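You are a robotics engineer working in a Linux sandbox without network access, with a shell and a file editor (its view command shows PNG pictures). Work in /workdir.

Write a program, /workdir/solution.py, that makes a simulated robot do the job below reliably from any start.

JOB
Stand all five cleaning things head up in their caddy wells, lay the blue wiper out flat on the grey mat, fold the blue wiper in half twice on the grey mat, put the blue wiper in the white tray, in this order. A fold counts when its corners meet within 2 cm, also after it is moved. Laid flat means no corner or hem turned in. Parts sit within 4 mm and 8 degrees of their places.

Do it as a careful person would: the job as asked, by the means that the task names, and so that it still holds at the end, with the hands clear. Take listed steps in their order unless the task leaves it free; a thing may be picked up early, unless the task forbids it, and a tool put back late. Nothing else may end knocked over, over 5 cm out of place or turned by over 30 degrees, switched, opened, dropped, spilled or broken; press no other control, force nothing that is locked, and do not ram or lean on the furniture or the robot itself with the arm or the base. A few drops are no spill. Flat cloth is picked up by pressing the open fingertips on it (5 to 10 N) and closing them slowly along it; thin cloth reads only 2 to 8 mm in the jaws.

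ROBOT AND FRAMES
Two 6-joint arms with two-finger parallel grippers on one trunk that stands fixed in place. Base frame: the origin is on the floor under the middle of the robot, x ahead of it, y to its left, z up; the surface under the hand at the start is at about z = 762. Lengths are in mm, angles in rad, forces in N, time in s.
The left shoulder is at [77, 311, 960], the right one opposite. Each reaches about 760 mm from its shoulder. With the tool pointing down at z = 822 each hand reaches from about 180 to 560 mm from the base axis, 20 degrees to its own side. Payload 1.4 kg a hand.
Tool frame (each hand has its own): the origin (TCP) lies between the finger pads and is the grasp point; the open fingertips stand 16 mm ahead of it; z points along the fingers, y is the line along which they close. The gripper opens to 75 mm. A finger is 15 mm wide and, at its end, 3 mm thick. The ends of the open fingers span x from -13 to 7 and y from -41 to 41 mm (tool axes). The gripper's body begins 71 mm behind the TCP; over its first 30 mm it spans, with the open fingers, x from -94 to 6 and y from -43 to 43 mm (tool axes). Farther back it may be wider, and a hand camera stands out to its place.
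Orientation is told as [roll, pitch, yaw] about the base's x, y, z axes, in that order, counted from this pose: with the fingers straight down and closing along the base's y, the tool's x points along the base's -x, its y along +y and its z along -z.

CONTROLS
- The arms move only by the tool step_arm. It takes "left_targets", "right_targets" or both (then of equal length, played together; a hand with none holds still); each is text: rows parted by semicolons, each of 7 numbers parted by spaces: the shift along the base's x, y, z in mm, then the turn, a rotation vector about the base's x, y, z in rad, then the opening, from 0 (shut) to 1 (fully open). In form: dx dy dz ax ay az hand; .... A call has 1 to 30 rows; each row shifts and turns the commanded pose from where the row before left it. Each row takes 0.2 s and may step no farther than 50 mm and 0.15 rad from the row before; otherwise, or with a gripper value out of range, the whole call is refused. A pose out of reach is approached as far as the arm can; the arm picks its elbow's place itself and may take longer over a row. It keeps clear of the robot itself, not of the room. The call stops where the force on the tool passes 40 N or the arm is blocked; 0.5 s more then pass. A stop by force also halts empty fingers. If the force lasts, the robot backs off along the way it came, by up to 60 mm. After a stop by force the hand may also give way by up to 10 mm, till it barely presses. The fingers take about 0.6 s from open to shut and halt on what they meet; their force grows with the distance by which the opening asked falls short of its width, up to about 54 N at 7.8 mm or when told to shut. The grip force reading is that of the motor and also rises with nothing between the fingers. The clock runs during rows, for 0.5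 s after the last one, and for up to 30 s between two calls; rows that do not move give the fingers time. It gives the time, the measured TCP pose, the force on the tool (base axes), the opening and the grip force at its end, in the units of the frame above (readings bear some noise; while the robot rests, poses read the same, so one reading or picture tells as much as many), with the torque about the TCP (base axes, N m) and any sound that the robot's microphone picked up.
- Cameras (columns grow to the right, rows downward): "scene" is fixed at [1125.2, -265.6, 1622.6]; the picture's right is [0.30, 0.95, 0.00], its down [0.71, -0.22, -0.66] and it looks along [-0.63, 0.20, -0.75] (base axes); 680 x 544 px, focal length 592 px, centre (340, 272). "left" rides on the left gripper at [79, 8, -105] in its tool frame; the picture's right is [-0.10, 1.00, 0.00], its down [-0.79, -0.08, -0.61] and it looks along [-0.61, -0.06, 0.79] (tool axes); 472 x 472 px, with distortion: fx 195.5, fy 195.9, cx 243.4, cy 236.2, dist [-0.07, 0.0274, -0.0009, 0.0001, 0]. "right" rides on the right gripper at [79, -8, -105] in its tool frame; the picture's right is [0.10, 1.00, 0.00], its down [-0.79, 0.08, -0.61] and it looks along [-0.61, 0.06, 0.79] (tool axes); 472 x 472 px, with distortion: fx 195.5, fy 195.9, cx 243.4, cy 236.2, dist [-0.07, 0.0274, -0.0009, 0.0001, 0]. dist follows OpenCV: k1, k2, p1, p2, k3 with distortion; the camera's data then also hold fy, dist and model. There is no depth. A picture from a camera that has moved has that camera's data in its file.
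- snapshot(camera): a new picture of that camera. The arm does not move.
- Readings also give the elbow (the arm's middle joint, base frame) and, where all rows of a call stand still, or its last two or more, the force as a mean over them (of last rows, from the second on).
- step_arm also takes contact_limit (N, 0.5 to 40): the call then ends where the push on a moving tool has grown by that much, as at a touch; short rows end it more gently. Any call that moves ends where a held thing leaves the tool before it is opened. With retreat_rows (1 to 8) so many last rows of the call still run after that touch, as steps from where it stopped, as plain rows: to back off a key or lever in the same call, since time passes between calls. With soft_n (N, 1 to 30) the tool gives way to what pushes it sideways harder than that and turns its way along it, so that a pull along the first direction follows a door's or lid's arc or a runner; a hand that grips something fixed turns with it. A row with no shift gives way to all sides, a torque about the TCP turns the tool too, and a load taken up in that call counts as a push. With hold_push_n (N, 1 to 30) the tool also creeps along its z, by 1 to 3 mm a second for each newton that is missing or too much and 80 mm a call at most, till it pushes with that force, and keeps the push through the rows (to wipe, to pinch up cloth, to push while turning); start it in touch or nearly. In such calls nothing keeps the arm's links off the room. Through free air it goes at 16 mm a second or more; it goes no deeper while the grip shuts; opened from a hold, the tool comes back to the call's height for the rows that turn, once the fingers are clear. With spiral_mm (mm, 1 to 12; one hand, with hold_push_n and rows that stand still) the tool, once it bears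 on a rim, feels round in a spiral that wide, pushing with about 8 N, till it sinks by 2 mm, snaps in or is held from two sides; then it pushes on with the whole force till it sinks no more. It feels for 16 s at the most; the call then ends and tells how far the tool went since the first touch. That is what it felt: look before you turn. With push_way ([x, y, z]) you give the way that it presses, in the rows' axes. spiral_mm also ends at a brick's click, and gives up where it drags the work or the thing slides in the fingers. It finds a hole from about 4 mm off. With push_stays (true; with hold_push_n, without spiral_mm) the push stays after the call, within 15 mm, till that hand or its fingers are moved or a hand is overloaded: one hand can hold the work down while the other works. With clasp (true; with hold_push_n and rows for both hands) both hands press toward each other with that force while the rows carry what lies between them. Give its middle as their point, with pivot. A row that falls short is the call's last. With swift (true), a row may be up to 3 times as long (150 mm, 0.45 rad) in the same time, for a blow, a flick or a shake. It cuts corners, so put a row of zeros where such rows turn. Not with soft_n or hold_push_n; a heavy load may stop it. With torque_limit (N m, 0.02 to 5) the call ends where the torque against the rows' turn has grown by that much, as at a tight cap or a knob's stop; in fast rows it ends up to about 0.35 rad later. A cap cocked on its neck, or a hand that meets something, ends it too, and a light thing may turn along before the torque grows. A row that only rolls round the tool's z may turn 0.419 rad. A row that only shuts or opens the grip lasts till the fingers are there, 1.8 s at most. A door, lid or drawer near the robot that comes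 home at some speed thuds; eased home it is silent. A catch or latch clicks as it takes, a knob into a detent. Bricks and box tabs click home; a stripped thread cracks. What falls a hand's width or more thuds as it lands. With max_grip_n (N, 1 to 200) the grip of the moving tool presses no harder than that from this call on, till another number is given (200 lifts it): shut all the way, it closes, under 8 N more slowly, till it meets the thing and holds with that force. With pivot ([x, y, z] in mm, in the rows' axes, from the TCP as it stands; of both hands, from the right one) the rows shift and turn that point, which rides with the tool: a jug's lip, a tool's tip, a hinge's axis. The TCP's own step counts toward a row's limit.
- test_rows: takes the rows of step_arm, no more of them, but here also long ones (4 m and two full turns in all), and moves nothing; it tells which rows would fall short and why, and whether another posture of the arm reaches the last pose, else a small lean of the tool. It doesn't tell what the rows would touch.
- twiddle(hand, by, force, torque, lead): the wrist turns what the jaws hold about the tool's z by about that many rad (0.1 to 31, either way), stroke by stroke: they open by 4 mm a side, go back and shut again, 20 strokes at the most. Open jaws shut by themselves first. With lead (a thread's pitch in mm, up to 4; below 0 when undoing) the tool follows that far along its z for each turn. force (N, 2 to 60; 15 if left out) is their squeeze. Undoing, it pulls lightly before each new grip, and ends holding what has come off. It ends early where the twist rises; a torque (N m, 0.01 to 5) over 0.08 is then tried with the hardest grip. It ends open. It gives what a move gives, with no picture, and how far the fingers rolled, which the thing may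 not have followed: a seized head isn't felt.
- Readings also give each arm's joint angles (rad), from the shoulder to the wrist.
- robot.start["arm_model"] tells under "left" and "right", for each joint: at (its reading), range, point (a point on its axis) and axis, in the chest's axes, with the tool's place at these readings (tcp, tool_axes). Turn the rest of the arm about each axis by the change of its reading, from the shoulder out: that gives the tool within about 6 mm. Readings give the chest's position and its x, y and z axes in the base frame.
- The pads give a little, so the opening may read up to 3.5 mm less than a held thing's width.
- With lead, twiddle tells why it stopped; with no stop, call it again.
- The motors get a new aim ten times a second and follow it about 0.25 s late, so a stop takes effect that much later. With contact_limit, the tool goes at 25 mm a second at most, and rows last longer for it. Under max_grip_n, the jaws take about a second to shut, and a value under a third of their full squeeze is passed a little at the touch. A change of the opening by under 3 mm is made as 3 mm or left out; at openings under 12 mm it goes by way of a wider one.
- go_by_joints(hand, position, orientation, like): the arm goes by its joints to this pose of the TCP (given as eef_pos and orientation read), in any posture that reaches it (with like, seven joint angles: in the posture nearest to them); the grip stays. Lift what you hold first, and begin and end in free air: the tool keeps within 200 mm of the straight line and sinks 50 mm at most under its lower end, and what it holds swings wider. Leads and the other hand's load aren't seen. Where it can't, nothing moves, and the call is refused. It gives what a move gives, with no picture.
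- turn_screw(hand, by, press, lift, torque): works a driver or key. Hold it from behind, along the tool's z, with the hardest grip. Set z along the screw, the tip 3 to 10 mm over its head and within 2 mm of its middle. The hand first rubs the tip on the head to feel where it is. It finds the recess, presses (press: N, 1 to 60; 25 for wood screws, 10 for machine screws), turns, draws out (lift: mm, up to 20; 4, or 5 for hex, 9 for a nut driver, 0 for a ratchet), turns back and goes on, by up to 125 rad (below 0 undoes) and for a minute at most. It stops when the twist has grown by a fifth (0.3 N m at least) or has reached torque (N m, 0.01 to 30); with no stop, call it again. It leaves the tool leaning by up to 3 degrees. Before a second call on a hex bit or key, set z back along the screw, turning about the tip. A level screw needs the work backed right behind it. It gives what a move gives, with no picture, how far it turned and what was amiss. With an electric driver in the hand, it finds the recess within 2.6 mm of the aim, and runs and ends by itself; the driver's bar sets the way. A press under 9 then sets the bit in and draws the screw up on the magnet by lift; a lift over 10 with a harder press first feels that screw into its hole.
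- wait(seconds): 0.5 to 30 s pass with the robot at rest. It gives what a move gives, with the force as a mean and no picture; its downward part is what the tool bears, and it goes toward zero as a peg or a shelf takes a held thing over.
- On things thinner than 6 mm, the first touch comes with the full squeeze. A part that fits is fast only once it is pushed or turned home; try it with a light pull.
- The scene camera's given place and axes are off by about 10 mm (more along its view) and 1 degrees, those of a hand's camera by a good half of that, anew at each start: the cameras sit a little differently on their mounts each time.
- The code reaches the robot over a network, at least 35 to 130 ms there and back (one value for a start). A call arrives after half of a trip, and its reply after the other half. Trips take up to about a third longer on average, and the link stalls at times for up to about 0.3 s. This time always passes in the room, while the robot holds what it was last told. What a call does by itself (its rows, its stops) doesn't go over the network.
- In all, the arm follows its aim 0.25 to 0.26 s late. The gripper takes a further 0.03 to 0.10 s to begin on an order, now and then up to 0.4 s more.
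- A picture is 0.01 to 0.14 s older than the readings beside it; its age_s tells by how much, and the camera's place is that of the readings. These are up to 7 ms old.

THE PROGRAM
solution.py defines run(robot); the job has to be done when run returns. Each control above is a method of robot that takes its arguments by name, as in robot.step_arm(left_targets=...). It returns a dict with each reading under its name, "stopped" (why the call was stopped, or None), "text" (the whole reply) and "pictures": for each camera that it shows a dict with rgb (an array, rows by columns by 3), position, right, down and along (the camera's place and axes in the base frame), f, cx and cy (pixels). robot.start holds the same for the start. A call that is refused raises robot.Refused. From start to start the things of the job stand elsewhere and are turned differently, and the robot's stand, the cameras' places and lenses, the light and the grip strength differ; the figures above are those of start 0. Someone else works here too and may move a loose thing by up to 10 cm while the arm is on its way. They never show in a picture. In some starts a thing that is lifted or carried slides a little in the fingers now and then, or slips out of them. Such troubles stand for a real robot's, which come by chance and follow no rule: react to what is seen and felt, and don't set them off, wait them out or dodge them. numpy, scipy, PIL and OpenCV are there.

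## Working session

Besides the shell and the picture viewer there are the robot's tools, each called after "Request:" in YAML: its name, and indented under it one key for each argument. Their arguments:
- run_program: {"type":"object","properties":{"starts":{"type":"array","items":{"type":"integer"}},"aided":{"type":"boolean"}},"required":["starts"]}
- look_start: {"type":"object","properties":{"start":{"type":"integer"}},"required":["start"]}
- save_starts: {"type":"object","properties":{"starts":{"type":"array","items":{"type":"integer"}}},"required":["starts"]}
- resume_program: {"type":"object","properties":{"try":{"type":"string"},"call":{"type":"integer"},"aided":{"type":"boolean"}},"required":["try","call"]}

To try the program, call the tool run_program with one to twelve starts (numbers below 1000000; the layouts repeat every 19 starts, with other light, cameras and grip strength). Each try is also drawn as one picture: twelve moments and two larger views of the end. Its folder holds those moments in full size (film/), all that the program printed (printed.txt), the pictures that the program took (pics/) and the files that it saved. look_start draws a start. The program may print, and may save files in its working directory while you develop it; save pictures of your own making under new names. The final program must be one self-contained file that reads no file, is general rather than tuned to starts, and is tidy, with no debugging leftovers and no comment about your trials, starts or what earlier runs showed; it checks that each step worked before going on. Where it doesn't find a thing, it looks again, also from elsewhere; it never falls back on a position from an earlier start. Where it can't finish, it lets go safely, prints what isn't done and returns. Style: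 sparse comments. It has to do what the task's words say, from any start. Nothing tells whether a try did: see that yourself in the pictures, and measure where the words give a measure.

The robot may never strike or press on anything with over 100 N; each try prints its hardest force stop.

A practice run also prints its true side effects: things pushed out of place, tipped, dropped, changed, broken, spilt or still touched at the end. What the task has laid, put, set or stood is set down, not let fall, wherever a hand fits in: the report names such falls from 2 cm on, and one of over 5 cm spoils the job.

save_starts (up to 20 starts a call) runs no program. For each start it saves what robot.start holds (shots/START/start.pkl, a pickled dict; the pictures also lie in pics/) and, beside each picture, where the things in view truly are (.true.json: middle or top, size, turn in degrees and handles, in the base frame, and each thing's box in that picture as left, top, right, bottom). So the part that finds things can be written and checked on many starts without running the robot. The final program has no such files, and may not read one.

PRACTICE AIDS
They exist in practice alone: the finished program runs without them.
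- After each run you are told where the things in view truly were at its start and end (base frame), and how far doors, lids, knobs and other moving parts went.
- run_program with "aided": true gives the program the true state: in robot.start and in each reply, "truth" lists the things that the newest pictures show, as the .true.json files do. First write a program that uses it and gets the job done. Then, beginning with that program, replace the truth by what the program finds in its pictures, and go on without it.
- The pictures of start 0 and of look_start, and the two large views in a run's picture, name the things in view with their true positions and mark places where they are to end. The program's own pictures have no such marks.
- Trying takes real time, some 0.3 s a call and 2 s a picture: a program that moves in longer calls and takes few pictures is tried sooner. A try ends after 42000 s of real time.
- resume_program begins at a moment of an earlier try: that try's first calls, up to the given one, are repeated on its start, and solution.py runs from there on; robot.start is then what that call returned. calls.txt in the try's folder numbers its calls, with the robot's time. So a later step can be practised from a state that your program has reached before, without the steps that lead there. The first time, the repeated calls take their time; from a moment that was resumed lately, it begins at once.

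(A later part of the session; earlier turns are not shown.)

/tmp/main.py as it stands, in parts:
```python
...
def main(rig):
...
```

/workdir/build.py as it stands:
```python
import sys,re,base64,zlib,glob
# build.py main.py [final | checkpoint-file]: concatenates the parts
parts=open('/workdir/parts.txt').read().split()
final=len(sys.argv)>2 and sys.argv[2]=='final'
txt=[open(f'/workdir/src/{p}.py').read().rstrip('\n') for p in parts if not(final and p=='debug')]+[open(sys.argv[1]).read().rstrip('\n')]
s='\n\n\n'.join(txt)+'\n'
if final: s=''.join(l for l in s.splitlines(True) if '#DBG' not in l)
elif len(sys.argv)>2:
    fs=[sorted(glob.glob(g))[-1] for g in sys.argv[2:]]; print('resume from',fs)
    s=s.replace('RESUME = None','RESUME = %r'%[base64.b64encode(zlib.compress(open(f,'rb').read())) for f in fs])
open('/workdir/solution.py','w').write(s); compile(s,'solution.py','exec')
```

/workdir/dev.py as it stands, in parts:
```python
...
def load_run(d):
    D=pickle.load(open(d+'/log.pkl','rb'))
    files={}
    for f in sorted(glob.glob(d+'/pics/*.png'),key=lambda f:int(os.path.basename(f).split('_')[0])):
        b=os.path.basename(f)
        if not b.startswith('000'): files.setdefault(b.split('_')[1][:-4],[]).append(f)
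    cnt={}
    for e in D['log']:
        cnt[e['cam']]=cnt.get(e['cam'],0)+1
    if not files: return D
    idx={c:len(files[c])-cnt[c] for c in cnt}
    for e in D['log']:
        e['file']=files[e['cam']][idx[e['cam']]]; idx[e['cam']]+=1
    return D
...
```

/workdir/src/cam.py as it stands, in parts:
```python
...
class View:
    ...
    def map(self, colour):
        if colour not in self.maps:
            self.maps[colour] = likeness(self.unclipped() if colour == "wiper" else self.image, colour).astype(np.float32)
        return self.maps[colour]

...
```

```bash
cd /workdir && sed -n 1,192p src/rig.py; ls runs/145_start1005 runs/145_start1005/pics | head -20; sed -n 150,156p runs/145_start1005/calls.txt | cut -c1-260
```

```text
class Trouble(Exception):
    """Something that the current step can't cope with."""


def between(A, B, count):
    twist = twist_between(A, B)
    return [nudged(A, twist * (k + 1) / count) for k in range(count)]


def steps_for(A, B, speed):
    twist = twist_between(A, B)
    return max(1, int(np.ceil(max(norm(twist[:3]) / speed, norm(twist[3:]) * 335 / speed))))


def find_square(view, colour, half, z):
    """Pose of the level rectangle of this colour that stands out best from the table."""
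    cell, best = 6.0, (-1.0, None)
    ticks = np.arange(-150, 151) * cell
    for yaw in np.radians(np.arange(-45, 45, 5)):
        frame = pose((450, 0, z), rot(yaw * Z))
        points = apply(frame, np.stack(np.meshgrid(ticks, ticks, [0], indexing="ij"), -1)[:, :, 0])
        own, table = (view.evidence(points, name)[0] for name in (colour, "table"))
        inner, outer = (tuple(np.round(2 * (np.array(half)[::-1] + more) / cell).astype(int) | 1) for more in (-3, 20))
        total = lambda image, size: cv2.boxFilter(image, -1, size, normalize=False, borderType=cv2.BORDER_CONSTANT)
        ring = (total(table - own, outer) - total(table - own, inner)) / (np.prod(outer) - np.prod(inner))
        score = (total(own - table, inner) / np.prod(inner) + ring) / 2
        at = np.unravel_index(score.argmax(), score.shape)
        if score[at] > best[0]:
            best = (float(score[at]), pose(points[at], frame[:3, :3]))
    return best[1]


def rest_pose(arm, eye):
    """The pose beside the robot in which the arm hides the least of the table from this eye."""
    sights = unit(np.array(list(itertools.product(range(250, 701, 50), range(-300, 251, 50), [TABLE]))) - eye)
    poses = [tool_pose(level(arm.chain.base) + reach * heading(way) + 1010 * Z, way - 0.1 * arm.sign, 0.15, way)
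             for reach, way in zip((232, 232, 380, 380), arm.sign * vec(0.6, 1.0, 1.4, 1.8))]
    centres, radii = arm.balls(poses)
    hides = np.linalg.norm(np.cross((centres - eye)[:, :, None], sights), axis=-1) < radii[:, None] + 15
    return poses[hides.any(1).sum(1).argmin()]


class Rig:
    """The robot: motion in true poses, and pictures with true camera poses."""

    def __init__(self, robot):
        self.robot = robot
        self.arms = {side: Arm(robot.start, side) for side in SIDES}
        self.left, self.right = self.arms["left"], self.arms["right"]
        self.gains = {camera: vec(1.06, 1, 1) for camera in ("scene", *SIDES)}
        self.rests = {arm: rest_pose(arm, vec(*robot.start["pictures"]["scene"]["position"])) for arm in self.arms.values()}
        self.scene_pose = self.mat = None
        self.solids = {}
        self.reply = robot.start

    def other(self, arm):
        return self.right if arm is self.left else self.left

    def note(self, reply):
        self.reply = reply
        for arm in self.arms.values():
            arm.take(reply)

    def wait(self, seconds):
        self.note(self.robot.wait(seconds=seconds))

    def play(self, paths, openings=None, **options):
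        """Plays one row for each true pose; False if the robot stopped or fell short."""
        count = max(len(path) for path in paths.values())
        commands, grips = {}, {}
        for arm, path in paths.items():
            path = np.array(list(path) + [path[-1]] * (count - len(path)))
            joints = arm.joints_for(path)
            if (arm.chain.margin(joints, 0) < min(0, arm.chain.margin(arm.joints, 0)) - 0.03).any():
                raise Trouble(f"a move lies beyond the {arm.side} arm's reach")
            commands[arm] = arm.chain.forward(joints)
            grips[arm] = np.broadcast_to((openings or {}).get(arm, arm.opening), count)
        rows = {arm: [] for arm in paths}
        for k in range(count):
            before = {arm: commands[arm][k - 1] if k else arm.command for arm in paths}
            parts = max(steps_for(before[arm], commands[arm][k], 49) for arm in paths)
            for arm in paths:
                twist = twist_between(before[arm], commands[arm][k]) / parts
                twist[np.abs(twist) < vec(*[0.02] * 3, *[1e-4] * 3)] = 0
                rows[arm] += [np.r_[twist, grips[arm][k]]] * parts
        for first in range(0, len(rows[arm]), 30):
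            batch = {arm: rows[arm][first:first + 30] for arm in paths}
            text = {arm.side + "_targets": ";".join(" ".join(f"{v:.5f}" for v in row) for row in batch[arm]) for arm in paths}
            self.note(self.robot.step_arm(**text, **options))
            if not self.follow(batch):
                log("stopped", self.reply["stopped"], [self.reply[key] for key in self.reply if "out of reach" in key])  #DBG
                return False
        return True

    def follow(self, batch):
        """Keeps track of the commanded poses through the rows that were played; tells whether all were."""
        stopped = bool(self.reply["stopped"])
        shorts = {arm: short for arm in batch
                  if (short := re.search(arm.side + r" hand out of reach.*?row (\d+):.*?short by ([\d.]+)", self.reply["text"]))}
        played = min((int(short[1]) for short in shorts.values()), default=None)
        for arm, rows in batch.items():
            for row in rows[:played]:
                arm.command, arm.opening = nudged(arm.command, row[:6]), row[6]
            if arm in shorts:
                arm.command = nudged(arm.command, -row[:6] * min(1, float(shorts[arm][2]) / max(norm(row[:3]), 1)))
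            trace(self, arm, rows, "")  #DBG
            if stopped:
                arm.command = arm.reading
            if stopped and rows[0][6] != rows[-1][6]:
                arm.opening = min(1.0, arm.gap / 75)
            arm.adrift |= stopped or arm in shorts
        return not (stopped or shorts)

    def anchor(self, arm):
        """After a stop the commanded pose is known only roughly; this sets it anew."""
        if arm.adrift:
            angles = Rotation.from_matrix(arm.command[:3, :3] @ TOOL_DOWN).as_euler("xyz")
            with suppress(self.robot.Refused):
                before = arm.reading  #DBG
                self.note(self.robot.go_by_joints(hand=arm.side, position=arm.command[:3, 3].tolist(), orientation=angles.tolist(),
                                                  like=list(self.reply[arm.side + "_joint angles"])))
                arm.adrift = bool(self.reply["stopped"])
                log("NOTE anchor", arm.side, (arm.command - before)[:3, 3], twist_between(arm.reading, arm.command) * vec(1, 1, 1, 57, 57, 57), self.reply["stopped"])  #DBG

    def plan(self, goals, speed, starts=None):
        """Straight moves, together, through one pose or a list of poses for each arm."""
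        stops = {arm: [starts[arm] if starts else arm.aim, *np.reshape(goal, (-1, 4, 4))] for arm, goal in goals.items()}
        paths = {arm: [] for arm in goals}
        for k in range(1, len(next(iter(stops.values())))):
            count = max(steps_for(way[k - 1], way[k], speed) for way in stops.values())
            for arm, way in stops.items():
                paths[arm] += between(way[k - 1], way[k], count)
        return paths

    def move(self, goals, speed, **options):
        return self.play(self.plan(goals, speed), **options)

    def clearance(self, paths, gap=None, skip=()):
        """For each row, the least distance of the moving arms from the things, the trunk and each other."""
        solids = [body for name, body in self.solids.items() if name not in skip]
        balls = {arm: arm.balls(paths[arm], gap) if arm in paths else arm.balls([arm.aim]) for arm in self.arms.values()}
        return np.min([apart(*balls.values()) - 10] + [room(balls[arm], solids) for arm in paths], 0)

    def allows(self, paths, margin=6, **options):
        STATE["asked"] = (self, paths, options)  #DBG
        return all(arm.reaches(path, 0.02).all() for arm, path in paths.items()) and self.clearance(paths, **options).min() > margin

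    def travel(self, arm, goal, opening=None):
        """Swings the arm to a pose, over or round what is in the way."""
        if arm.tip[2] < TABLE + 35:
            self.play({arm: leaned(arm, between(arm.aim, shifted(arm.aim, 60 * Z), 3))})
        start, gap = arm.aim, max(arm.gap, 75 * (opening or 0))
        lowest = lambda path: np.min((lambda centres, radii: centres[..., 2] - radii)(*arm.balls(path, gap)), -1)
        floor = min(TABLE + 80, lowest([start, goal]).min() - 3)
        ends = self.clearance({arm: [start, goal]}, gap)
        if ends[1] < -4:
            raise Trouble(f"there is no room for the {arm.side} arm")
        raised = lambda T, z, aside=0: leaned(arm, shifted(T, vec(0, aside * arm.sign, max(0, z - T[2, 3]))))[0]
        ways = [[]] + [[raised(start, z, aside), raised(goal, z, aside)] for aside in (0, 70) for z in (860, 920, 980, 1040)]
        ways += [[raised(start, z), self.rests[arm], raised(goal, z)] for z in (920, 1020)]
        for margin in (min(25, ends.min() - 3), min(8, ends.min() - 5)):
            for way in ways:
                stops = [start, *way, goal]
                path = np.concatenate([self.joint_path(arm, a, b) for a, b in zip(stops, stops[1:])])
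                if self.allows({arm: path}, margin, gap=gap) and lowest(path).min() > floor:
                    finished = self.play({arm: path}, None if opening is None else {arm: opening})
                    if finished or not self.reply["stopped"] and norm(arm.tip - tip_of(goal)) < 20:
                        return self.anchor(arm)
                    raise Trouble(f"the {arm.side} arm was stopped on its way")
        raise Trouble(f"there is no free way for the {arm.side} arm")

    def settle(self, goals, within=1.2, tries=3):
        """Aims beyond the goals by what the joints' friction holds the tools back."""
        for _ in range(tries):
            misses = {arm: level(tip_of(goal) - arm.tip) for arm, goal in goals.items()}
            aims = {arm: [shifted(arm.aim, miss)] for arm, miss in misses.items()
                    if within < norm(miss) < 15 and arm.reaches(shifted(arm.aim, miss), -0.025)}
            if not aims:
                break
            self.play(aims)

    def joint_path(self, arm, start, goal, speed=42):
        first, last = arm.joints_for(np.array([start, goal]))
        rough = arm.tool_at(np.linspace(first, last, 7))
        count = max(steps_for(a, b, speed / 6) for a, b in zip(rough, rough[1:]))
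        return arm.tool_at(np.linspace(first, last, count + 1)[1:])

    def grip(self, openings, rows=1, **options):
        still = {arm: [arm.aim] * rows for arm in openings}
        ramps = {arm: np.linspace(arm.opening, value, rows + 1)[1:] for arm, value in openings.items()}
        return self.play(still, ramps, **options)

runs/145_start1005:
calls.txt
film
film.png
pics
printed.txt
solution.py

runs/145_start1005/pics:
000_left.json
000_left.png
000_right.json
000_right.png
000_scene.json
000_scene.png
001_scene.json
001_scene.png
002_scene.json
002_scene.png
006_right.json
150 256.1 s step_arm
151 259.9 s step_arm
152 261.8 s step_arm
153 262.8 s step_arm
154 263.9 s step_arm
155 265.7 s step_arm
156 272.7 s step_arm
```

View /workdir/runs/145_start1007/film.png

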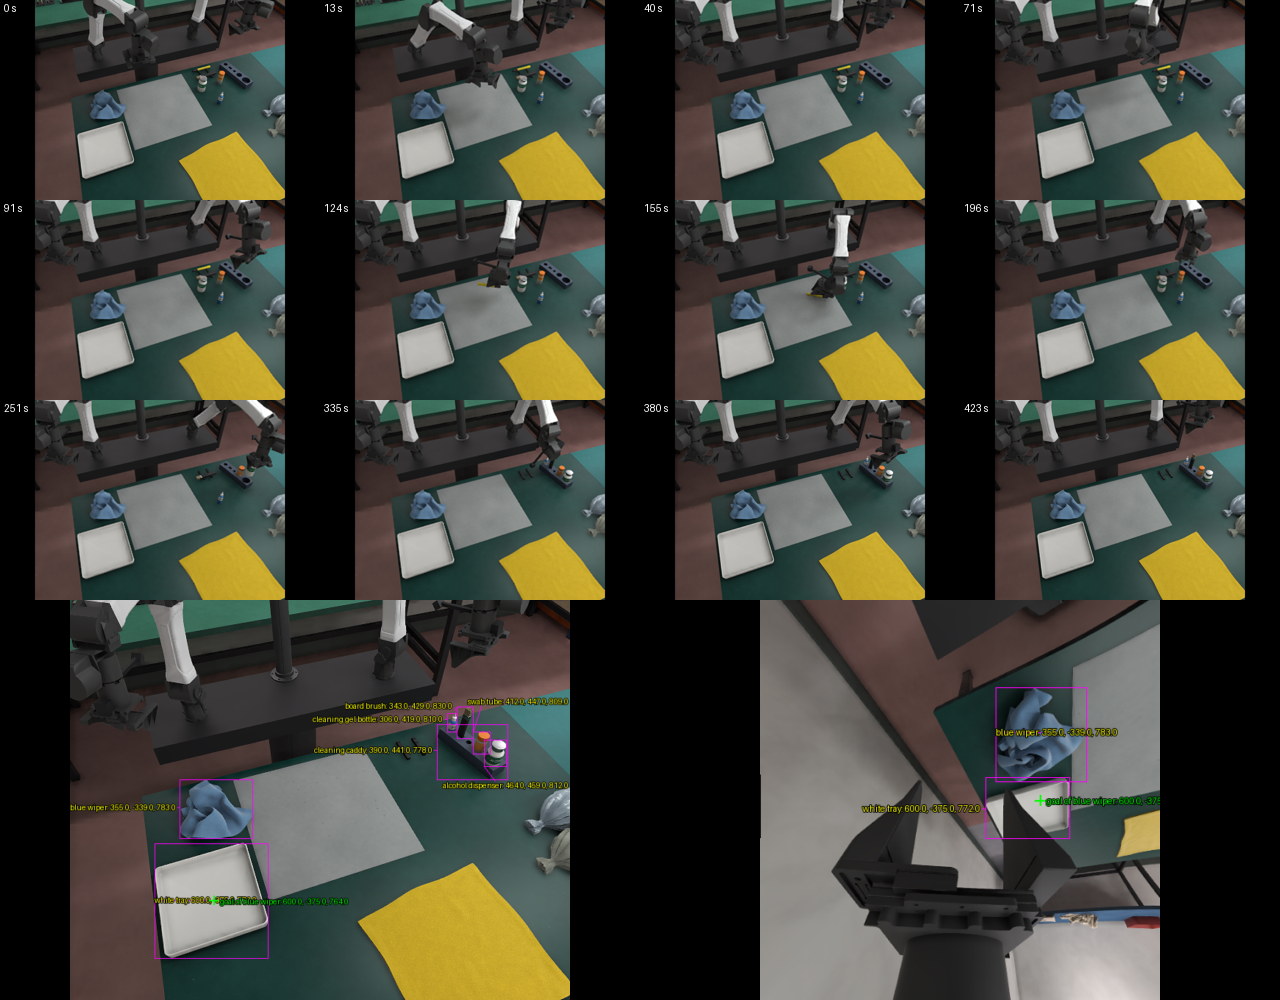

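```bash
cd /workdir && for s in 1002 1005 1006 1007; do echo $s; ls runs/145_start$s/pics | grep png | sed 's/_left.png/l/; s/_scene.png/s/; s/_right.png/r/' | tr '\n' ' '; echo; done; cat runs/145_start1007/pics/100_left.json 2>/dev/null | head -c 600; cat src/debug.py
```

```text
1002
000l 000r 000s 001s 002s 006r 010r 014r 018r 021r 025r 029r 032r 037l 041l 045l 049l 052l 056l 060l 063l 066s 068l 071l 073l 076l 077s 080l 082l 091l 094l 107l 109l 118l 120l 134l 136l 145l 147l 160l 162l 176l 178l 180l 183l 184s 186l 188l 190l 192l 193s 195l 197l 211l 214l 216l 218l 219s 221l 223l 225l 227l 228s 230l 232l 241l 243l 255l 257l 259l 261l 262s 264l 266l 268l 270l 271s 273l 275l 284l 286l 299l 301l 303l 305l 306s 308l 310l 312l 314l 315s 317l 319l 321l 323l 324s 326l 328l 330l 332l 333s 335l 337l 339l 341l 342s 344l 346l 348l 350l 351s 
1005
000l 000r 000s 001s 002s 006r 010r 014r 018r 021r 025r 029r 032r 037l 041l 045l 049l 052l 056l 060l 063l 066s 068l 071l 073l 076l 077s 080l 082l 092l 094l 108l 110l 119l 121l 134l 136l 146l 148l 160l 162l 171l 174l 187l 189l 204l 
1006
000l 000r 000s 001s 002s 006r 010r 014r 018r 021r 025r 029r 032r 037l 041l 045l 049l 052l 056l 059l 062s 064l 067l 069l 071l 072s 075l 077l 087l 089l 103l 105l 114l 116l 129l 131l 133l 135l 136s 138l 140l 150l 152l 154l 167l 169l 177l 180l 192l 194l 196l 198l 199s 201l 203l 205l 207l 208s 210l 212l 221l 223l 235l 237l 246l 248l 260l 262l 271l 273l 285l 287l 289l 291l 292s 294l 296l 298l 300l 301s 303l 305l 307l 309l 310s 
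1007
000l 000r 000s 001s 002s 006r 010r 014r 018r 021r 025r 029r 032r 037l 041l 045l 049l 052l 056l 060l 063l 066s 068l 071l 073l 076l 077s 080l 082l 092l 094l 107l 109l 111l 113l 114s 116l 118l 128l 130l 144l 146l 155l 157l 170l 172l 181l 183l 195l 197l 206l 208l 220l 222l 231l 233l 245l 247l 249l 252l 253s 255l 257l 259l 261l 262s 264l 266l 268l 270l 271s 273l 275l 277l 279l 280s 282l 284l 286l 288l 289s 291l 293l 295l 297l 298s 
import pickle, sys, os, base64, zlib
np.set_printoptions(precision=1, suppress=True, linewidth=200)
LOG = []
STATE = {}
def log(*a):
    with open("dbg.txt", "a") as f:
        print("[%.0f #%d]" % (STATE["rig"].reply.get("t", 0), STATE["rig"].robot.n) if "rig" in STATE else "", *a, file=f)
class Spy:
    def __init__(s, robot):
        s.r = robot; s.start = robot.start; s.Refused = robot.Refused; s.truth = robot.start.get("truth"); s.n = 0
    def __getattr__(s, name):
        f = getattr(s.r, name)
        def call(**k):
            r = f(**k); s.n += 1
            if name == "snapshot": s.truth = r.get("truth")
            return r
        return call
def record(rig, view, picture):
    STATE["rig"] = rig
    view.number = rig.robot.n
    LOG.append(dict(n=rig.robot.n, cam=view.name, view=view, lens={k: v for k, v in picture.items() if k != "rgb"}, gain=rig.gains[view.name].copy(),
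                    truth=rig.robot.truth, tools={s: a.pose for s, a in rig.arms.items()}, gaps={s: a.gap for s, a in rig.arms.items()},
                    joints={s: a.joints for s, a in rig.arms.items()}, t=rig.reply.get("t"), tag=STATE.get("tag")))
    for e in LOG[-12:-11]:
        if "view" in e: e["pose"] = e.pop("view").pose
def dump(rig, **more):
    out = [{**{k: v for k, v in e.items() if k != "view"}, **({"pose": e["view"].pose} if "view" in e else {})} for e in LOG]
    arms = {s: dict(error=a.error, doubt=a.doubt, mount=a.mount, tips=[t[:2] for t in a.tips], sightings=a.sightings) for s, a in rig.arms.items()}
    start = {k: v for k, v in rig.robot.start.items() if k != "pictures"}
    pickle.dump(dict(log=out, arms=arms, mat=rig.mat.pose if rig.mat else None, scene=rig.scene_pose, start=start, gains=rig.gains, **more), open("log.pkl", "wb"))
def truth(rig, name):
    return next((t for t in rig.robot.truth or [] if name in t["name"]), None)
def checkpoint(rig, name, **more):
    """Saves what a resumed run needs."""
    st = STATE.get("start") or rig.robot.start
    start = {k: v for k, v in st.items() if k not in ("pictures", "text")}
    start["pictures"] = {c: {**p, "rgb": np.zeros((4, 4, 3), np.uint8)} for c, p in st["pictures"].items()}
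    arms = {s: dict(error=a.error, doubt=a.doubt, sightings=a.sightings, tips=[t[:2] for t in a.tips], opening=a.opening, command=a.command) for s, a in rig.arms.items()}
    pickle.dump(dict(n=rig.robot.n, t=rig.reply.get('t', 0), start=start, arms=arms, mat=rig.mat.pose, scene=rig.scene_pose, gains=rig.gains, solids={n: b.pose for n, b in rig.solids.items()}, more=more), open(f"cp_{rig.robot.n:04d}_{name}.pkl", "wb"))
def restore(robot):
    Ds = [pickle.loads(zlib.decompress(base64.b64decode(r))) for r in RESUME]
    D = min(Ds, key=lambda D: sum(norm(np.array(D['start']['arm_model'][s]['tcp']) * 0 + D['arms'][s]['command'][:3, 3] - robot.start[s + '_eef_pos']) for s in SIDES) + 10 * abs(D.get('t', 0) - robot.start['t']))
    spy = Spy(robot); now = spy.start; spy.start = STATE["start"] = D["start"]; spy.n = D["n"]
    rig = Rig(spy); STATE["rig"] = rig
    rig.mat, rig.scene_pose, rig.gains = Body(MAT, D["mat"]), D["scene"], D["gains"]
    rig.solids = {n: Body({**SHAPES, 'caddy': CADDY, 'tray': TRAY, 'rest': REST}[n], T) for n, T in D.get('solids', {}).items()}
    rig.note(now)
    for s, a in rig.arms.items():
        a.__dict__.update(D["arms"][s]); v = View(D["start"]["pictures"][s]); a.tips = [(*t, v.pixels) for t in a.tips]
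    return rig, D["more"]
def fixed(rig, p):
    c = np.array(next(t for t in rig.robot.start['truth'] if t['name'] == 'grey mat')['top']); c[2] = MAT_TOP
    return apply(rig.mat.pose @ inv(pose(c)), p)
def own_corners(rig):
    t = truth(rig, 'blue wiper')
    return t and fixed(rig, np.array(t['own_corners']))
def report(w):
    t = truth(w.rig, 'blue wiper'); S = w.sheet
    if not t: return log('SURVEY area %.2f' % (S.area / SIDE ** 2), np.hstack(S.misfit(SIDE, SIDE)).round())
    c = STATE['own'] = own_corners(w.rig); d = np.linalg.norm(c[:, None] - c, axis=2); q = S.quad()
    log('SURVEY open', t['lies_open'], 'area %.2f' % (S.area / SIDE ** 2), 'misfit', np.hstack(S.misfit(SIDE, SIDE)).round(), 'quad', np.linalg.norm(q - np.roll(q, 1, 0), axis=1).round(),
        'D', d[np.triu_indices(4, 1)].round(), 'z', (c[:, 2] - MAT_TOP).round(), 'top', t['top_z'])
def miss_of(w):
    if 'own' not in STATE: return ''
    return np.linalg.norm(w.sheet.quad()[:, None] - STATE['own'], axis=2).min(1).round()
def pairs(w, tag):
    c = own_corners(w.rig)
    if c is None: return log('PAIRS', tag, 'unseen')
    d = np.linalg.norm(c[:, None] - c, axis=2)[np.triu_indices(4, 1)]; e = np.linalg.norm((c[:, None] - c)[..., :2], axis=2)[np.triu_indices(4, 1)]
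    log('PAIRS', tag, d[d < 100].round(), 'xy', e[d < 100].round(), 'rel', (c - vec(*c[0, :2], MAT_TOP)).round().astype(int).tolist())
def judge(w, what, *points):
    LOG[-1].setdefault('marks', []).extend(points)
    if 'own' in STATE:
        d = np.linalg.norm((np.array(points)[:, None] - STATE['own'])[..., :2], axis=2); log('CHOICE', what, d.argmin(1), d.min(1).round())
def why():
    if 'asked' not in STATE: return ''
    rig, paths, o = STATE['asked']; b = {a: a.balls(np.array(paths[a]) if a in paths else [a.aim], o.get('gap')) for a in rig.arms.values()}; out = []
    for a, p in paths.items():
        q = a.joints_for(np.array(p)); m = a.chain.margin(q); j = np.minimum(q - a.chain.range[:, 0] - vec(0, 0, .25, 0, .1, 0), a.chain.range[:, 1] - q)[m.argmin()].argmin()
        near = min((room(b[a], [s]).min(), n) for n, s in rig.solids.items())
        out.append('%s reach %.2f %d/%d j%d beam %.0f room %.0f %s' % (a.side[0], m.min(), m.argmin(), len(m), j, room(b[a], []).min(), *near))
    return '; '.join(out) + ' apart %.0f' % apart(*b.values()).min()
RESUME = None
def compare(rig, tag, name, b, *more):
    t = truth(rig, name)
    if b is None: return log(tag, name, 'NONE')
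    LOG[-1].setdefault('bodies', {})[name] = b.pose
    d = '' if not t else '%s tilt %.0f/%.0f' % (apply(b.pose, t['size'][2] / 2 * Z) - fixed(rig, np.array(t['centre'])), np.degrees(np.arccos(b.pose[2, 2])), t['tilt'])
    log(tag, name.split()[-1][:3], 's%.2f f%.0f u%.2f' % (b.share, b.found, b.support), d, *more)
def seats(rig):
    T = {}
    for e in LOG[-6:]: T.update({t['name']: t for t in e['truth'] or []})
    if 'cleaning caddy' not in T: return
    c = T['cleaning caddy']; C = pose(c['centre'], rot(np.radians(c['yaw']) * Z)); out = []
    for n in SHAPES:
        t = next((t for k, t in T.items() if n in k), None)
        out.append(n.split()[1][:3] + (' ?' if not t else ' %s t%.0f' % ((apply(inv(C), t['centre']) - vec(WELLS[n][0], 0, t['size'][2] / 2 - 18)).round().astype(int).tolist(), t['tilt'])))
    log('SEATS', *out)
def trace(rig, arm, rows, o):
    with open('trace.txt', 'a') as f:
        q = arm.chain.inverse(arm.command)
        print('#%d %.1f %s n%d' % (rig.robot.n, rig.reply['t'], arm.side[0], len(rows)), 'd', np.sum(rows, 0)[:3], 'lag', (arm.command - arm.reading)[:3, 3], 'q', np.degrees(q - arm.joints).round(2).tolist(), 'F', arm.force, o or '', rig.reply['stopped'] or '', file=f)
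CAP, CYCLE = 1650, 1000
class Late(Exception): pass
def late():
    if STATE["rig"].reply["t"] > CAP: raise Late
```

```bash
cd /workdir && cat > pv.py <<'E'
# pv.py ncols size 145_1007:80,82,92-146 : the program's pictures of an unaided run
import sys,glob,cv2,numpy as np
nc,size=int(sys.argv[1]),int(sys.argv[2]); ims=[]
for a in sys.argv[3:]:
    r,ns=a.split(':'); d='runs/'+r.replace('_','_start')
    for part in ns.split(','):
        lo,hi=(list(map(int,part.split('-')))*2)[:2]
        for f in sorted(glob.glob(d+'/pics/*.png'),key=lambda f:int(f.split('/')[-1].split('_')[0])):
            n=int(f.split('/')[-1].split('_')[0])
            if lo<=n<=hi:
                im=cv2.imread(f); h,w=im.shape[:2]; im=cv2.resize(im[:,w-h:],(size,size),interpolation=cv2.INTER_AREA)
                im=np.uint8(255*(im/255)**0.75); cv2.putText(im,'%s:%d'%(r[4:],n),(3,14),0,0.5,(0,255,255),1); ims.append(im)
ims+=[ims[0]*0]*(-len(ims)%nc)
cv2.imwrite('v/a.png',np.vstack([np.hstack(ims[i:i+nc]) for i in range(0,len(ims),nc)]))
E
python3 pv.py 4 380 145_1007:92,94,116,118,128,130,144,155
```

```text
(no output)
```

View /workdir/v/a.png

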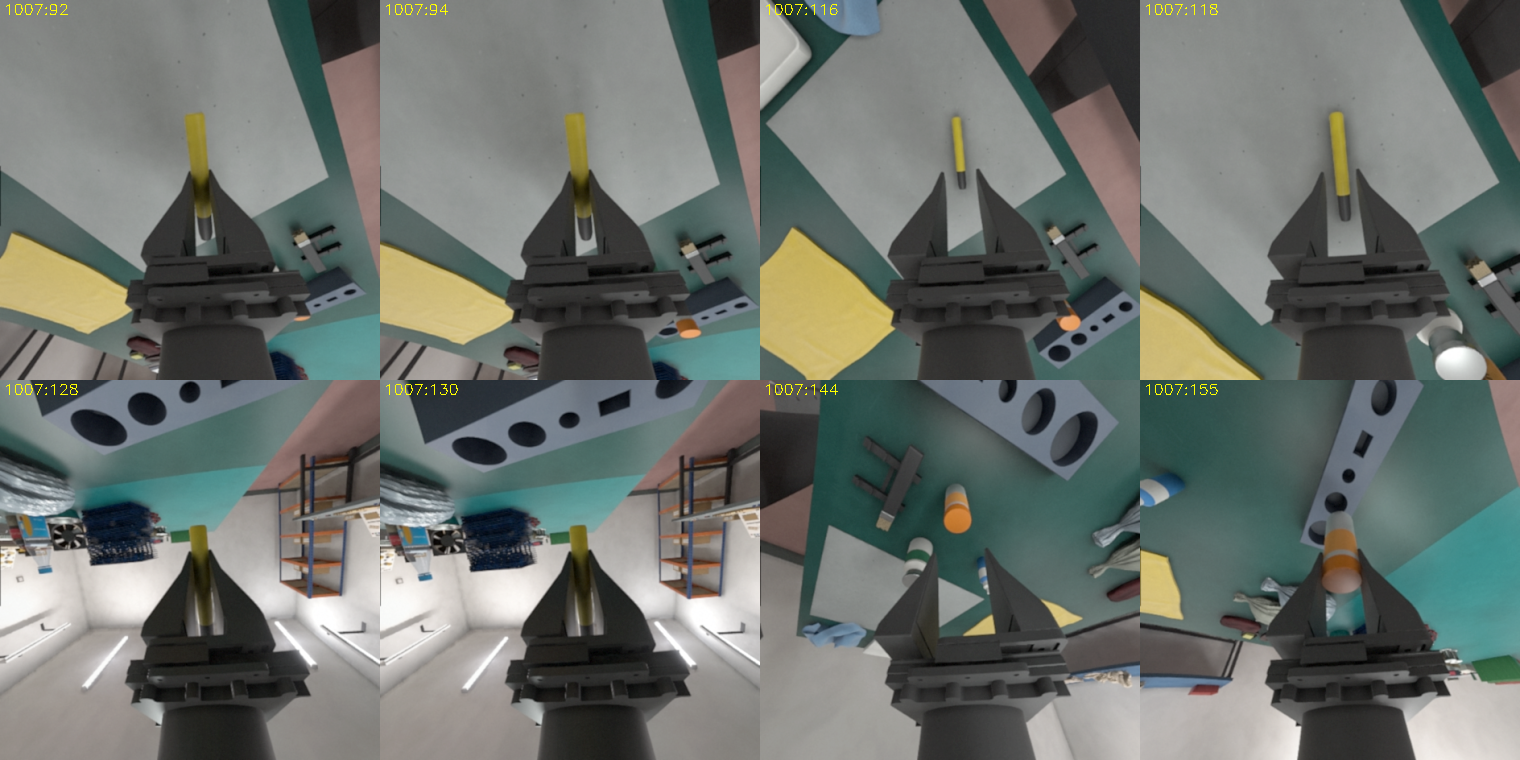

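```bash
cd /workdir && python3 pv.py 5 310 145_1006:103,105,114,116,131,138,140,150,152,154,167,192,194,198,289
```

```text
(no output)
```

View /workdir/v/a.png

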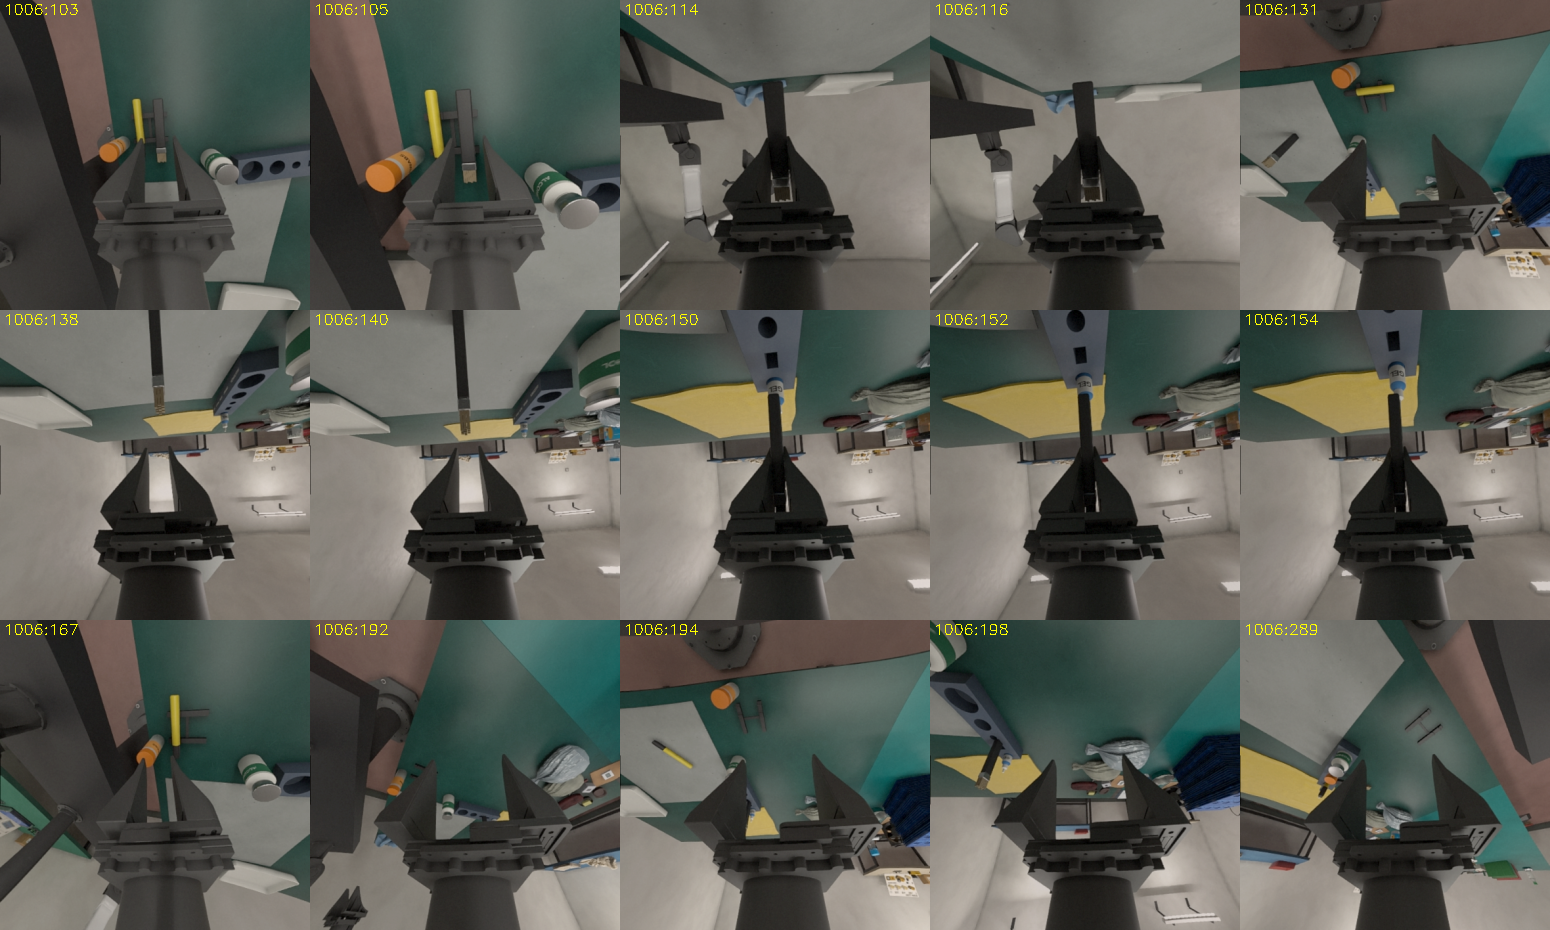

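```bash
cd /workdir && cat src/exp_t.py lt.py p.sh; cat src/plan.py
```

```text
def run(robot):
    rig = Rig(Spy(robot)); STATE["rig"] = rig; R, L = rig.right, rig.left
    def show(tag, r=None):
        if r: rig.note(r)
        log(tag, R.reading[:3, 3], L.reading[:3, 3], r and {k: v for k, v in r.items() if k not in robot.start and k != "text"}, r and r["stopped"], r and [l for l in r["text"].split("\n") if not l.startswith(("left_", "right_", "chest", "t:", "truth"))][:3])
    def wiggle():
        for _ in range(2):
            for d in (40, -40): show("  wiggle %d" % d, robot.step_arm(right_targets=f"{d} 0 0 0 0 0 1", left_targets=f"{d} 0 0 0 0 0 1"))
    def home():
        show("joints", robot.go_by_joints(hand="right", position=[400, -200, 840], orientation=[0, 0, 0]))
        show("joints", robot.go_by_joints(hand="left", position=[400, 300, 900], orientation=[0, 0, 0]))
    home(); wiggle()
    show("body", robot.step_arm(right_targets=";".join(["-30 0 0 0 0 0 1"] * 8), left_targets=";".join(["0 20 0 0 0 0 1"] * 8))); wiggle()
    home()
    show("reach", robot.step_arm(right_targets=";".join(["45 0 0 0 0 0 1"] * 9), left_targets=";".join(["0 20 0 0 0 0 1"] * 9)))
    show("back", robot.step_arm(right_targets="-45 0 0 0 0 0 1;-45 0 0 0 0 0 1")); wiggle()
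    home()
    show("same", robot.go_by_joints(hand="right", position=[400, -200, 840], orientation=[0, 0, 0]))
    show("near", robot.go_by_joints(hand="right", position=[410, -200, 840], orientation=[0, 0, 0]))
    show("other", robot.step_arm(right_targets=";".join(["0 30 0 0 0 0 1"] * 9), left_targets=";".join(["0 -30 0 0 0 0 1"] * 9))); wiggle()
import sys,re,glob
# lt.py NNN : compact log of the things step
def things(d):
    n=int(d.split('start')[1]); o=[f'{n}(L{n%19}):']
    for l in open(d+'/dbg.txt'):
        m=re.match(r'\[(\d+) #(\d+)\] (.*)',l)
        if not m: o.append(l.strip()[:110]); continue
        t,c,s=m.groups(); w=s.split(); nums=lambda k=0:[float(x) for x in re.findall(r'\[([^\]]*)\]',s)[k].split()]; R=lambda k=0:str([round(v) for v in nums(k)]).replace(' ','')
        if w[0]=='MOVE': o.append('|%s %s%s'%(c,w[2][:3],'' if w[3]=='True' else '>'+w[10])+(' b'+w[7]+' c'+w[5] if float(w[5])>4 else ''))
        elif w[0] in('at','rim') and max(map(abs,nums()))>3: o.append(w[0]+R())
        elif w[0]=='in' and nums()[2]>-6: o.append('x')
        elif w[0]=='stood': o.append('stood'+R())
        elif w[0]=='WIGGLE': o.append('W%.0f'%float(w[1]))
        elif w[0]=='home' and 24>abs(nums()[2])>3.5: o.append('home%.0f'%nums()[2])
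        elif w[0]=='sight1': o.append('slid'+R(-1))
        elif w[0]=='caddy' and 'NONE' not in s and s.endswith(']') and max(map(abs,nums(-1)))>6: o.append('cad'+R(-1))
        elif w[0] in('confirm','locate','caddy') and len(w)>4 and (float(w[2][1:])<.3 or float(w[4][1:])<.3 or 'LOST' in s or w[0]!='caddy' and 'tilt' in s and max(map(abs,nums()))>6): o.append('(#%s %s)'%(c,' '.join(w[:5])+(R() if '[' in s else '')+' LOST'*('LOST' in s)))
        elif w[0]=='stopped': o.append('#%s stop:%s'%(c,s.split(':',1)[-1][:60]))
        elif w[0] in('TROUBLE','LAST'): o.append('#%s !%s'%(c,s[8:] if re.search('room|way|reach|RESORT',s.split(' l reach')[0].split(' r reach')[0]) else s[8:].split(' l reach')[0]))
        elif w[0]=='LEFT': o.append('t%s %s'%(t,s))
        elif w[0]=='SEATS':
            bad=[m for m in re.findall(r'(\w+) \[(-?\d+), (-?\d+), (-?\d+)\] t(\d+)',s) if max(abs(int(m[1])),abs(int(m[2])),abs(int(m[3])-6))>2 or int(m[4])>2]; o.append(str(bad) if bad else 'seats ok'); break
        elif w[0].startswith('Trace') or 'File' in s: o.append(s[:100])
    return ' '.join(o)
if __name__=='__main__':
  for d in sorted(glob.glob(f'runs/{sys.argv[1]}_*'),key=lambda s:int(s.split('start')[1])): print(things(d))
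p () 
{ 
    awk -v a=$2 -v b=$3 '{n=$2; gsub(/[^0-9]/,"",n); if (n+0>=a && n+0<=b) print}' runs/${R:-139}_start$1/dbg.txt | grep -v "register\|SURVEY" | cut -c1-${4:-190}
}
GRIP_HEIGHTS = {"alcohol dispenser": (37, 44, 52), "swab tube": (44, 58), "flux pen": (42, 49, 56, 66, 76),
                "board brush": (48, 56, 66, 76, 86), "gel bottle": (37, 46)}
SQUEEZE = {"alcohol dispenser": 30, "swab tube": 20, "flux pen": 35, "board brush": 40, "gel bottle": 20}
DEPTH, WIDER = 30.0, 13.0
ANY_SPIN, FLIPS = np.arange(24) * np.pi / 12, np.array([0, np.pi])
# The place is given in the caddy's frame; a move that doesn't go home ends on the mat.
Move = namedtuple("Move", "cost name grasp spin home place")


def spun(T, spins):
    return T @ np.array([pose(R=R) for R in turns(Z, np.atleast_1d(spins))]).reshape(np.shape(spins) + (4, 4))


def seat(caddy, well):
    return caddy.pose @ pose((WELLS[well][0], 0, CADDY_TOP - DEPTH))


def width_in(shape, grasp):
    half = shape.sections[0][2]
    return 2 * (half if shape.round else np.abs(grasp[:2, 1]) @ half)


def filling(shape):
    """Balls that fill a thing, in its own frame."""
    heights = np.linspace(shape.radius * 0.7, shape.length - shape.radius * 0.7, 7)
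    return np.c_[np.outer(heights, Z), np.full(7, shape.radius)]


def homes(rig, name):
    return spun(seat(rig.solids["caddy"], name), ANY_SPIN if SHAPES[name].round else FLIPS)


def free_places(rig, name, standing):
    """Poses for a thing on a free part of the mat, each with its half turn next."""
    shape = SHAPES[name]
    spots = [rig.mat.pose[:3, 3] + (x, y, 0) for x in (-60, 0, 70) for y in (60, 130)]
    poses = [pose(spot, rot(yaw / 2 * Z)) if standing else
             pose(spot + np.min(shape.sections[0][2]) * Z, lying(yaw)) @ pose(-shape.length / 2 * Z)
             for spot in spots for yaw in ANY_SPIN[::2]]
    gaps = [min(body.gap(apply(T, filling(shape)[:, :3])).min() for other, body in rig.solids.items() if other != name) for T in poses]
    return np.concatenate([spun(T, FLIPS) for T, gap in zip(poses, gaps) if gap >= min(60, max(gaps) - 20)])


def grasps(name, standing):
    """Tool poses in a thing's frame, each with a cost. With a lean above zero the camera sees the thing's foot."""
    shape, found = SHAPES[name], []
    if standing:
        ways = [(lean, 7 * np.sin(lean) - 3 * np.cos(lean), 0.8 * abs(lean - 0.15) + 2 * max(-lean, 0)) for lean in np.arange(-0.75, 1.21, 0.15)]
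    else:
        ways = [(sign * lean, sign * (under - corner * np.cos(lean) - np.sin(lean)), abs(lean - 1.1) + cost + 0.04 * (10 - under) ** 2)
                for sign, corner, cost in ((1, 8, 0), (-1, 5, 3.5)) for lean in np.arange(0.7, 1.51, 0.1) for under in (3.5, 6.5, 10)]
    for side, height, (lean, deeper, cost) in itertools.product((np.pi / 2, 0)[:1 + (standing and not shape.round)], GRIP_HEIGHTS[name], ways):
        grasp = at_tip(height * Z + deeper * heading(side), tool_pose((0, 0, 0), side, lean, side))
        hand = hand_balls(width_in(shape, grasp) + WIDER)
        if (shape.gap(apply(grasp, hand[:, :3])) - hand[:, 3]).min() > 4:
            found.append((grasp, cost + 0.005 * abs(height - 0.45 * shape.length)))
    return (np.array(column) for column in zip(*found))


def crowding(gap, least=2.0, ample=14.0):
    return np.where(gap < least, np.inf, (1.5 * np.maximum(ample - gap, 0) / (ample - least)) ** 2)


class Ways:
    """The costs of moving a thing: by grasp, by the pose in which it is taken and by the pose in which it is set down."""

    def __init__(self, rig, name, sources, targets=None, failed=(), grasp=None):
        self.rig, self.name, self.sources, self.home = rig, name, sources, targets is None
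        self.targets = homes(rig, name) if self.home else targets
        self.grasps, self.cost = grasps(name, sources[0, 2, 2] > 0.7) if grasp is None else (grasp[None], np.zeros(1))
        for move in failed:
            self.cost += (move.name == name) * 2 * (np.linalg.norm(self.grasps - move.grasp, axis=(1, 2)) < 5)
        self.ends = [self.rate(sources, WIDER) if grasp is None else (np.zeros((1, 1)), {}), self.rate(self.targets, 8)]

    def rate(self, poses, wider):
        """What each grasp at each pose costs by itself, and what each other thing adds when loose and when stowed."""
        count = 1200 // len(poses)
        owns, extras = zip(*(self.rate_some(self.grasps[k:k + count], poses, wider) for k in range(0, len(self.grasps), count)))
        return np.concatenate(owns), {name: np.concatenate([extra[name] for extra in extras], 1) for name in extras[0]}

    def rate_some(self, grasps, poses, wider):
        arm, solids, shape = self.rig.left, self.rig.solids, SHAPES[self.name]
        tools = poses @ grasps[:, None]
        joints = np.array([arm.joints_for(pose(rise * Z) @ tools) for rise in (0, 60)])
        own = crowding(arm.chain.margin(joints).min(0), 0.06, 0.25) / 2 + 6 * np.abs(tools[..., 2, 1])
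        own += crowding(joints[..., 2].min(0), 0.4, 1.0)
        able = np.isfinite(own)
        extras = {name: np.zeros((2,) + own.shape) for name in SHAPES if name in solids and name != self.name}
        if not able.any():
            return own, extras
        widths = np.array([round(width_in(shape, grasp)) for grasp in grasps])[able.nonzero()[0]]
        centres, radii = arm.balls(tools[able], 62)
        from_trunk = lambda: np.min([room((centres + rise * Z, radii), []) for rise in (0, 35, 70)], 0)
        # The robot keeps its hand off the trunk as if the fingers were open.
        own[able] += 0.7 * np.maximum(-from_trunk(), 0)
        for width in set(widths):
            centres[widths == width] = arm.balls(tools[able][widths == width], width + wider)[0]
        centres, radii = centres[:, len(arm.load):], radii[len(arm.load):]
        heights = centres[..., 2] - radii - TABLE
        own[able] += crowding(heights[:, radii < 15].min(1), -2.5, 0) + crowding(heights[:, radii > 15].min(1), 8, 60) / 2
        own[able] += crowding(from_trunk(), 2, 24)
        gap = lambda body: nearness((centres, radii), body)
        own[able] += sum(crowding(gap(solids[name]), 0.5, 5) / 2 for name in ("caddy", "rest") if name in solids)
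        sight = np.linspace(poses[able.nonzero()[1], :3, 3], centres[:, -13], 12, axis=1) + 35 * Z, np.full(12, 5.0)
        for name in extras:
            for extra, body in zip(extras[name], (solids[name], Body(SHAPES[name], seat(solids["caddy"], name)))):
                extra[able] = crowding(gap(body)) + (nearness(sight, body) < 0)
                extra[:, body.gap(poses[:, :3, 3] + 12 * poses[:, :3, 2]) < np.min(shape.sections[0][2]) - 4] = np.inf
        return own, extras

    def costs(self, done):
        taking, setting = (own + sum(extra[int(name in done)] for name, extra in extras.items()) for own, extras in self.ends)
        return self.cost[:, None], taking, setting

    def onward(self, done):
        """The least cost from each source pose or its half turn."""
        grasping, taking, setting = self.costs(done)
        return (grasping + taking + setting.min(1, keepdims=True)).min(0).reshape(-1, 2).min(1).repeat(2)

    def best(self, done=(), more=0):
        grasping, taking, setting = self.costs(done)
        costs = grasping + taking.min(1, keepdims=True) + setting + more
        grasp, target = np.unravel_index(costs.argmin(), costs.shape)
        spin = inv(self.sources[0]) @ self.sources[taking[grasp].argmin()]
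        return Move(costs.min(), self.name, self.grasps[grasp], spin, self.home, inv(self.rig.solids["caddy"].pose) @ self.targets[target])


def plan_moves(rig, names, failed=()):
    """The moves that stow these things, in the order that leaves the hand the most room."""
    rolls = np.add.outer(FLIPS, (0, -0.13, 0.13, -0.26, 0.26, -0.39, 0.39)).ravel()
    direct, detours = {}, {name: [] for name in names}
    for name in names:
        body = rig.solids[name]
        lies = body.pose[2, 2] < 0.7
        sources = spun(body.pose, FLIPS if not body.shape.round else rolls if lies else ANY_SPIN)
        direct[name] = Ways(rig, name, sources, failed=failed)
        if max(direct[name].best(done).cost for done in ((), names)) > 4:
            # On the mat the hand can take a thing anew from a better side.
            for standing in (True, False)[:1 + lies]:
                stops = free_places(rig, name, standing)
                detours[name].append((Ways(rig, name, sources, stops, failed), Ways(rig, name, stops, failed=failed), 3 if standing else 1))

    @functools.cache
    def best(name, done):
        moves = [there.best(done, onward.onward(done) + more) for there, onward, more in detours[name]]
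        return min([direct[name].best(done), *moves], key=lambda move: move.cost)

    def total(moves):
        return sum(min(move.cost, 100 - k) - k * sum(other.name == move.name for other in failed) for k, move in enumerate(moves))

    return min(([best(name, frozenset(order[:k])) for k, name in enumerate(order)] for order in itertools.permutations(names)), key=total)
```

```bash
cd /workdir && cat > s.sh <<'E'
#!/bin/bash
# s.sh [checkpoints] : dev build that does the things only
sed 's/^    del undone\[0\]/    return/' /workdir/src/main.py > /workdir/src/exp_s.py; python3 /workdir/build.py /workdir/src/exp_s.py "$@"
E
chmod +x s.sh; ./s.sh; grep -n "^    return$" solution.py
```

```text
2792:    return
```

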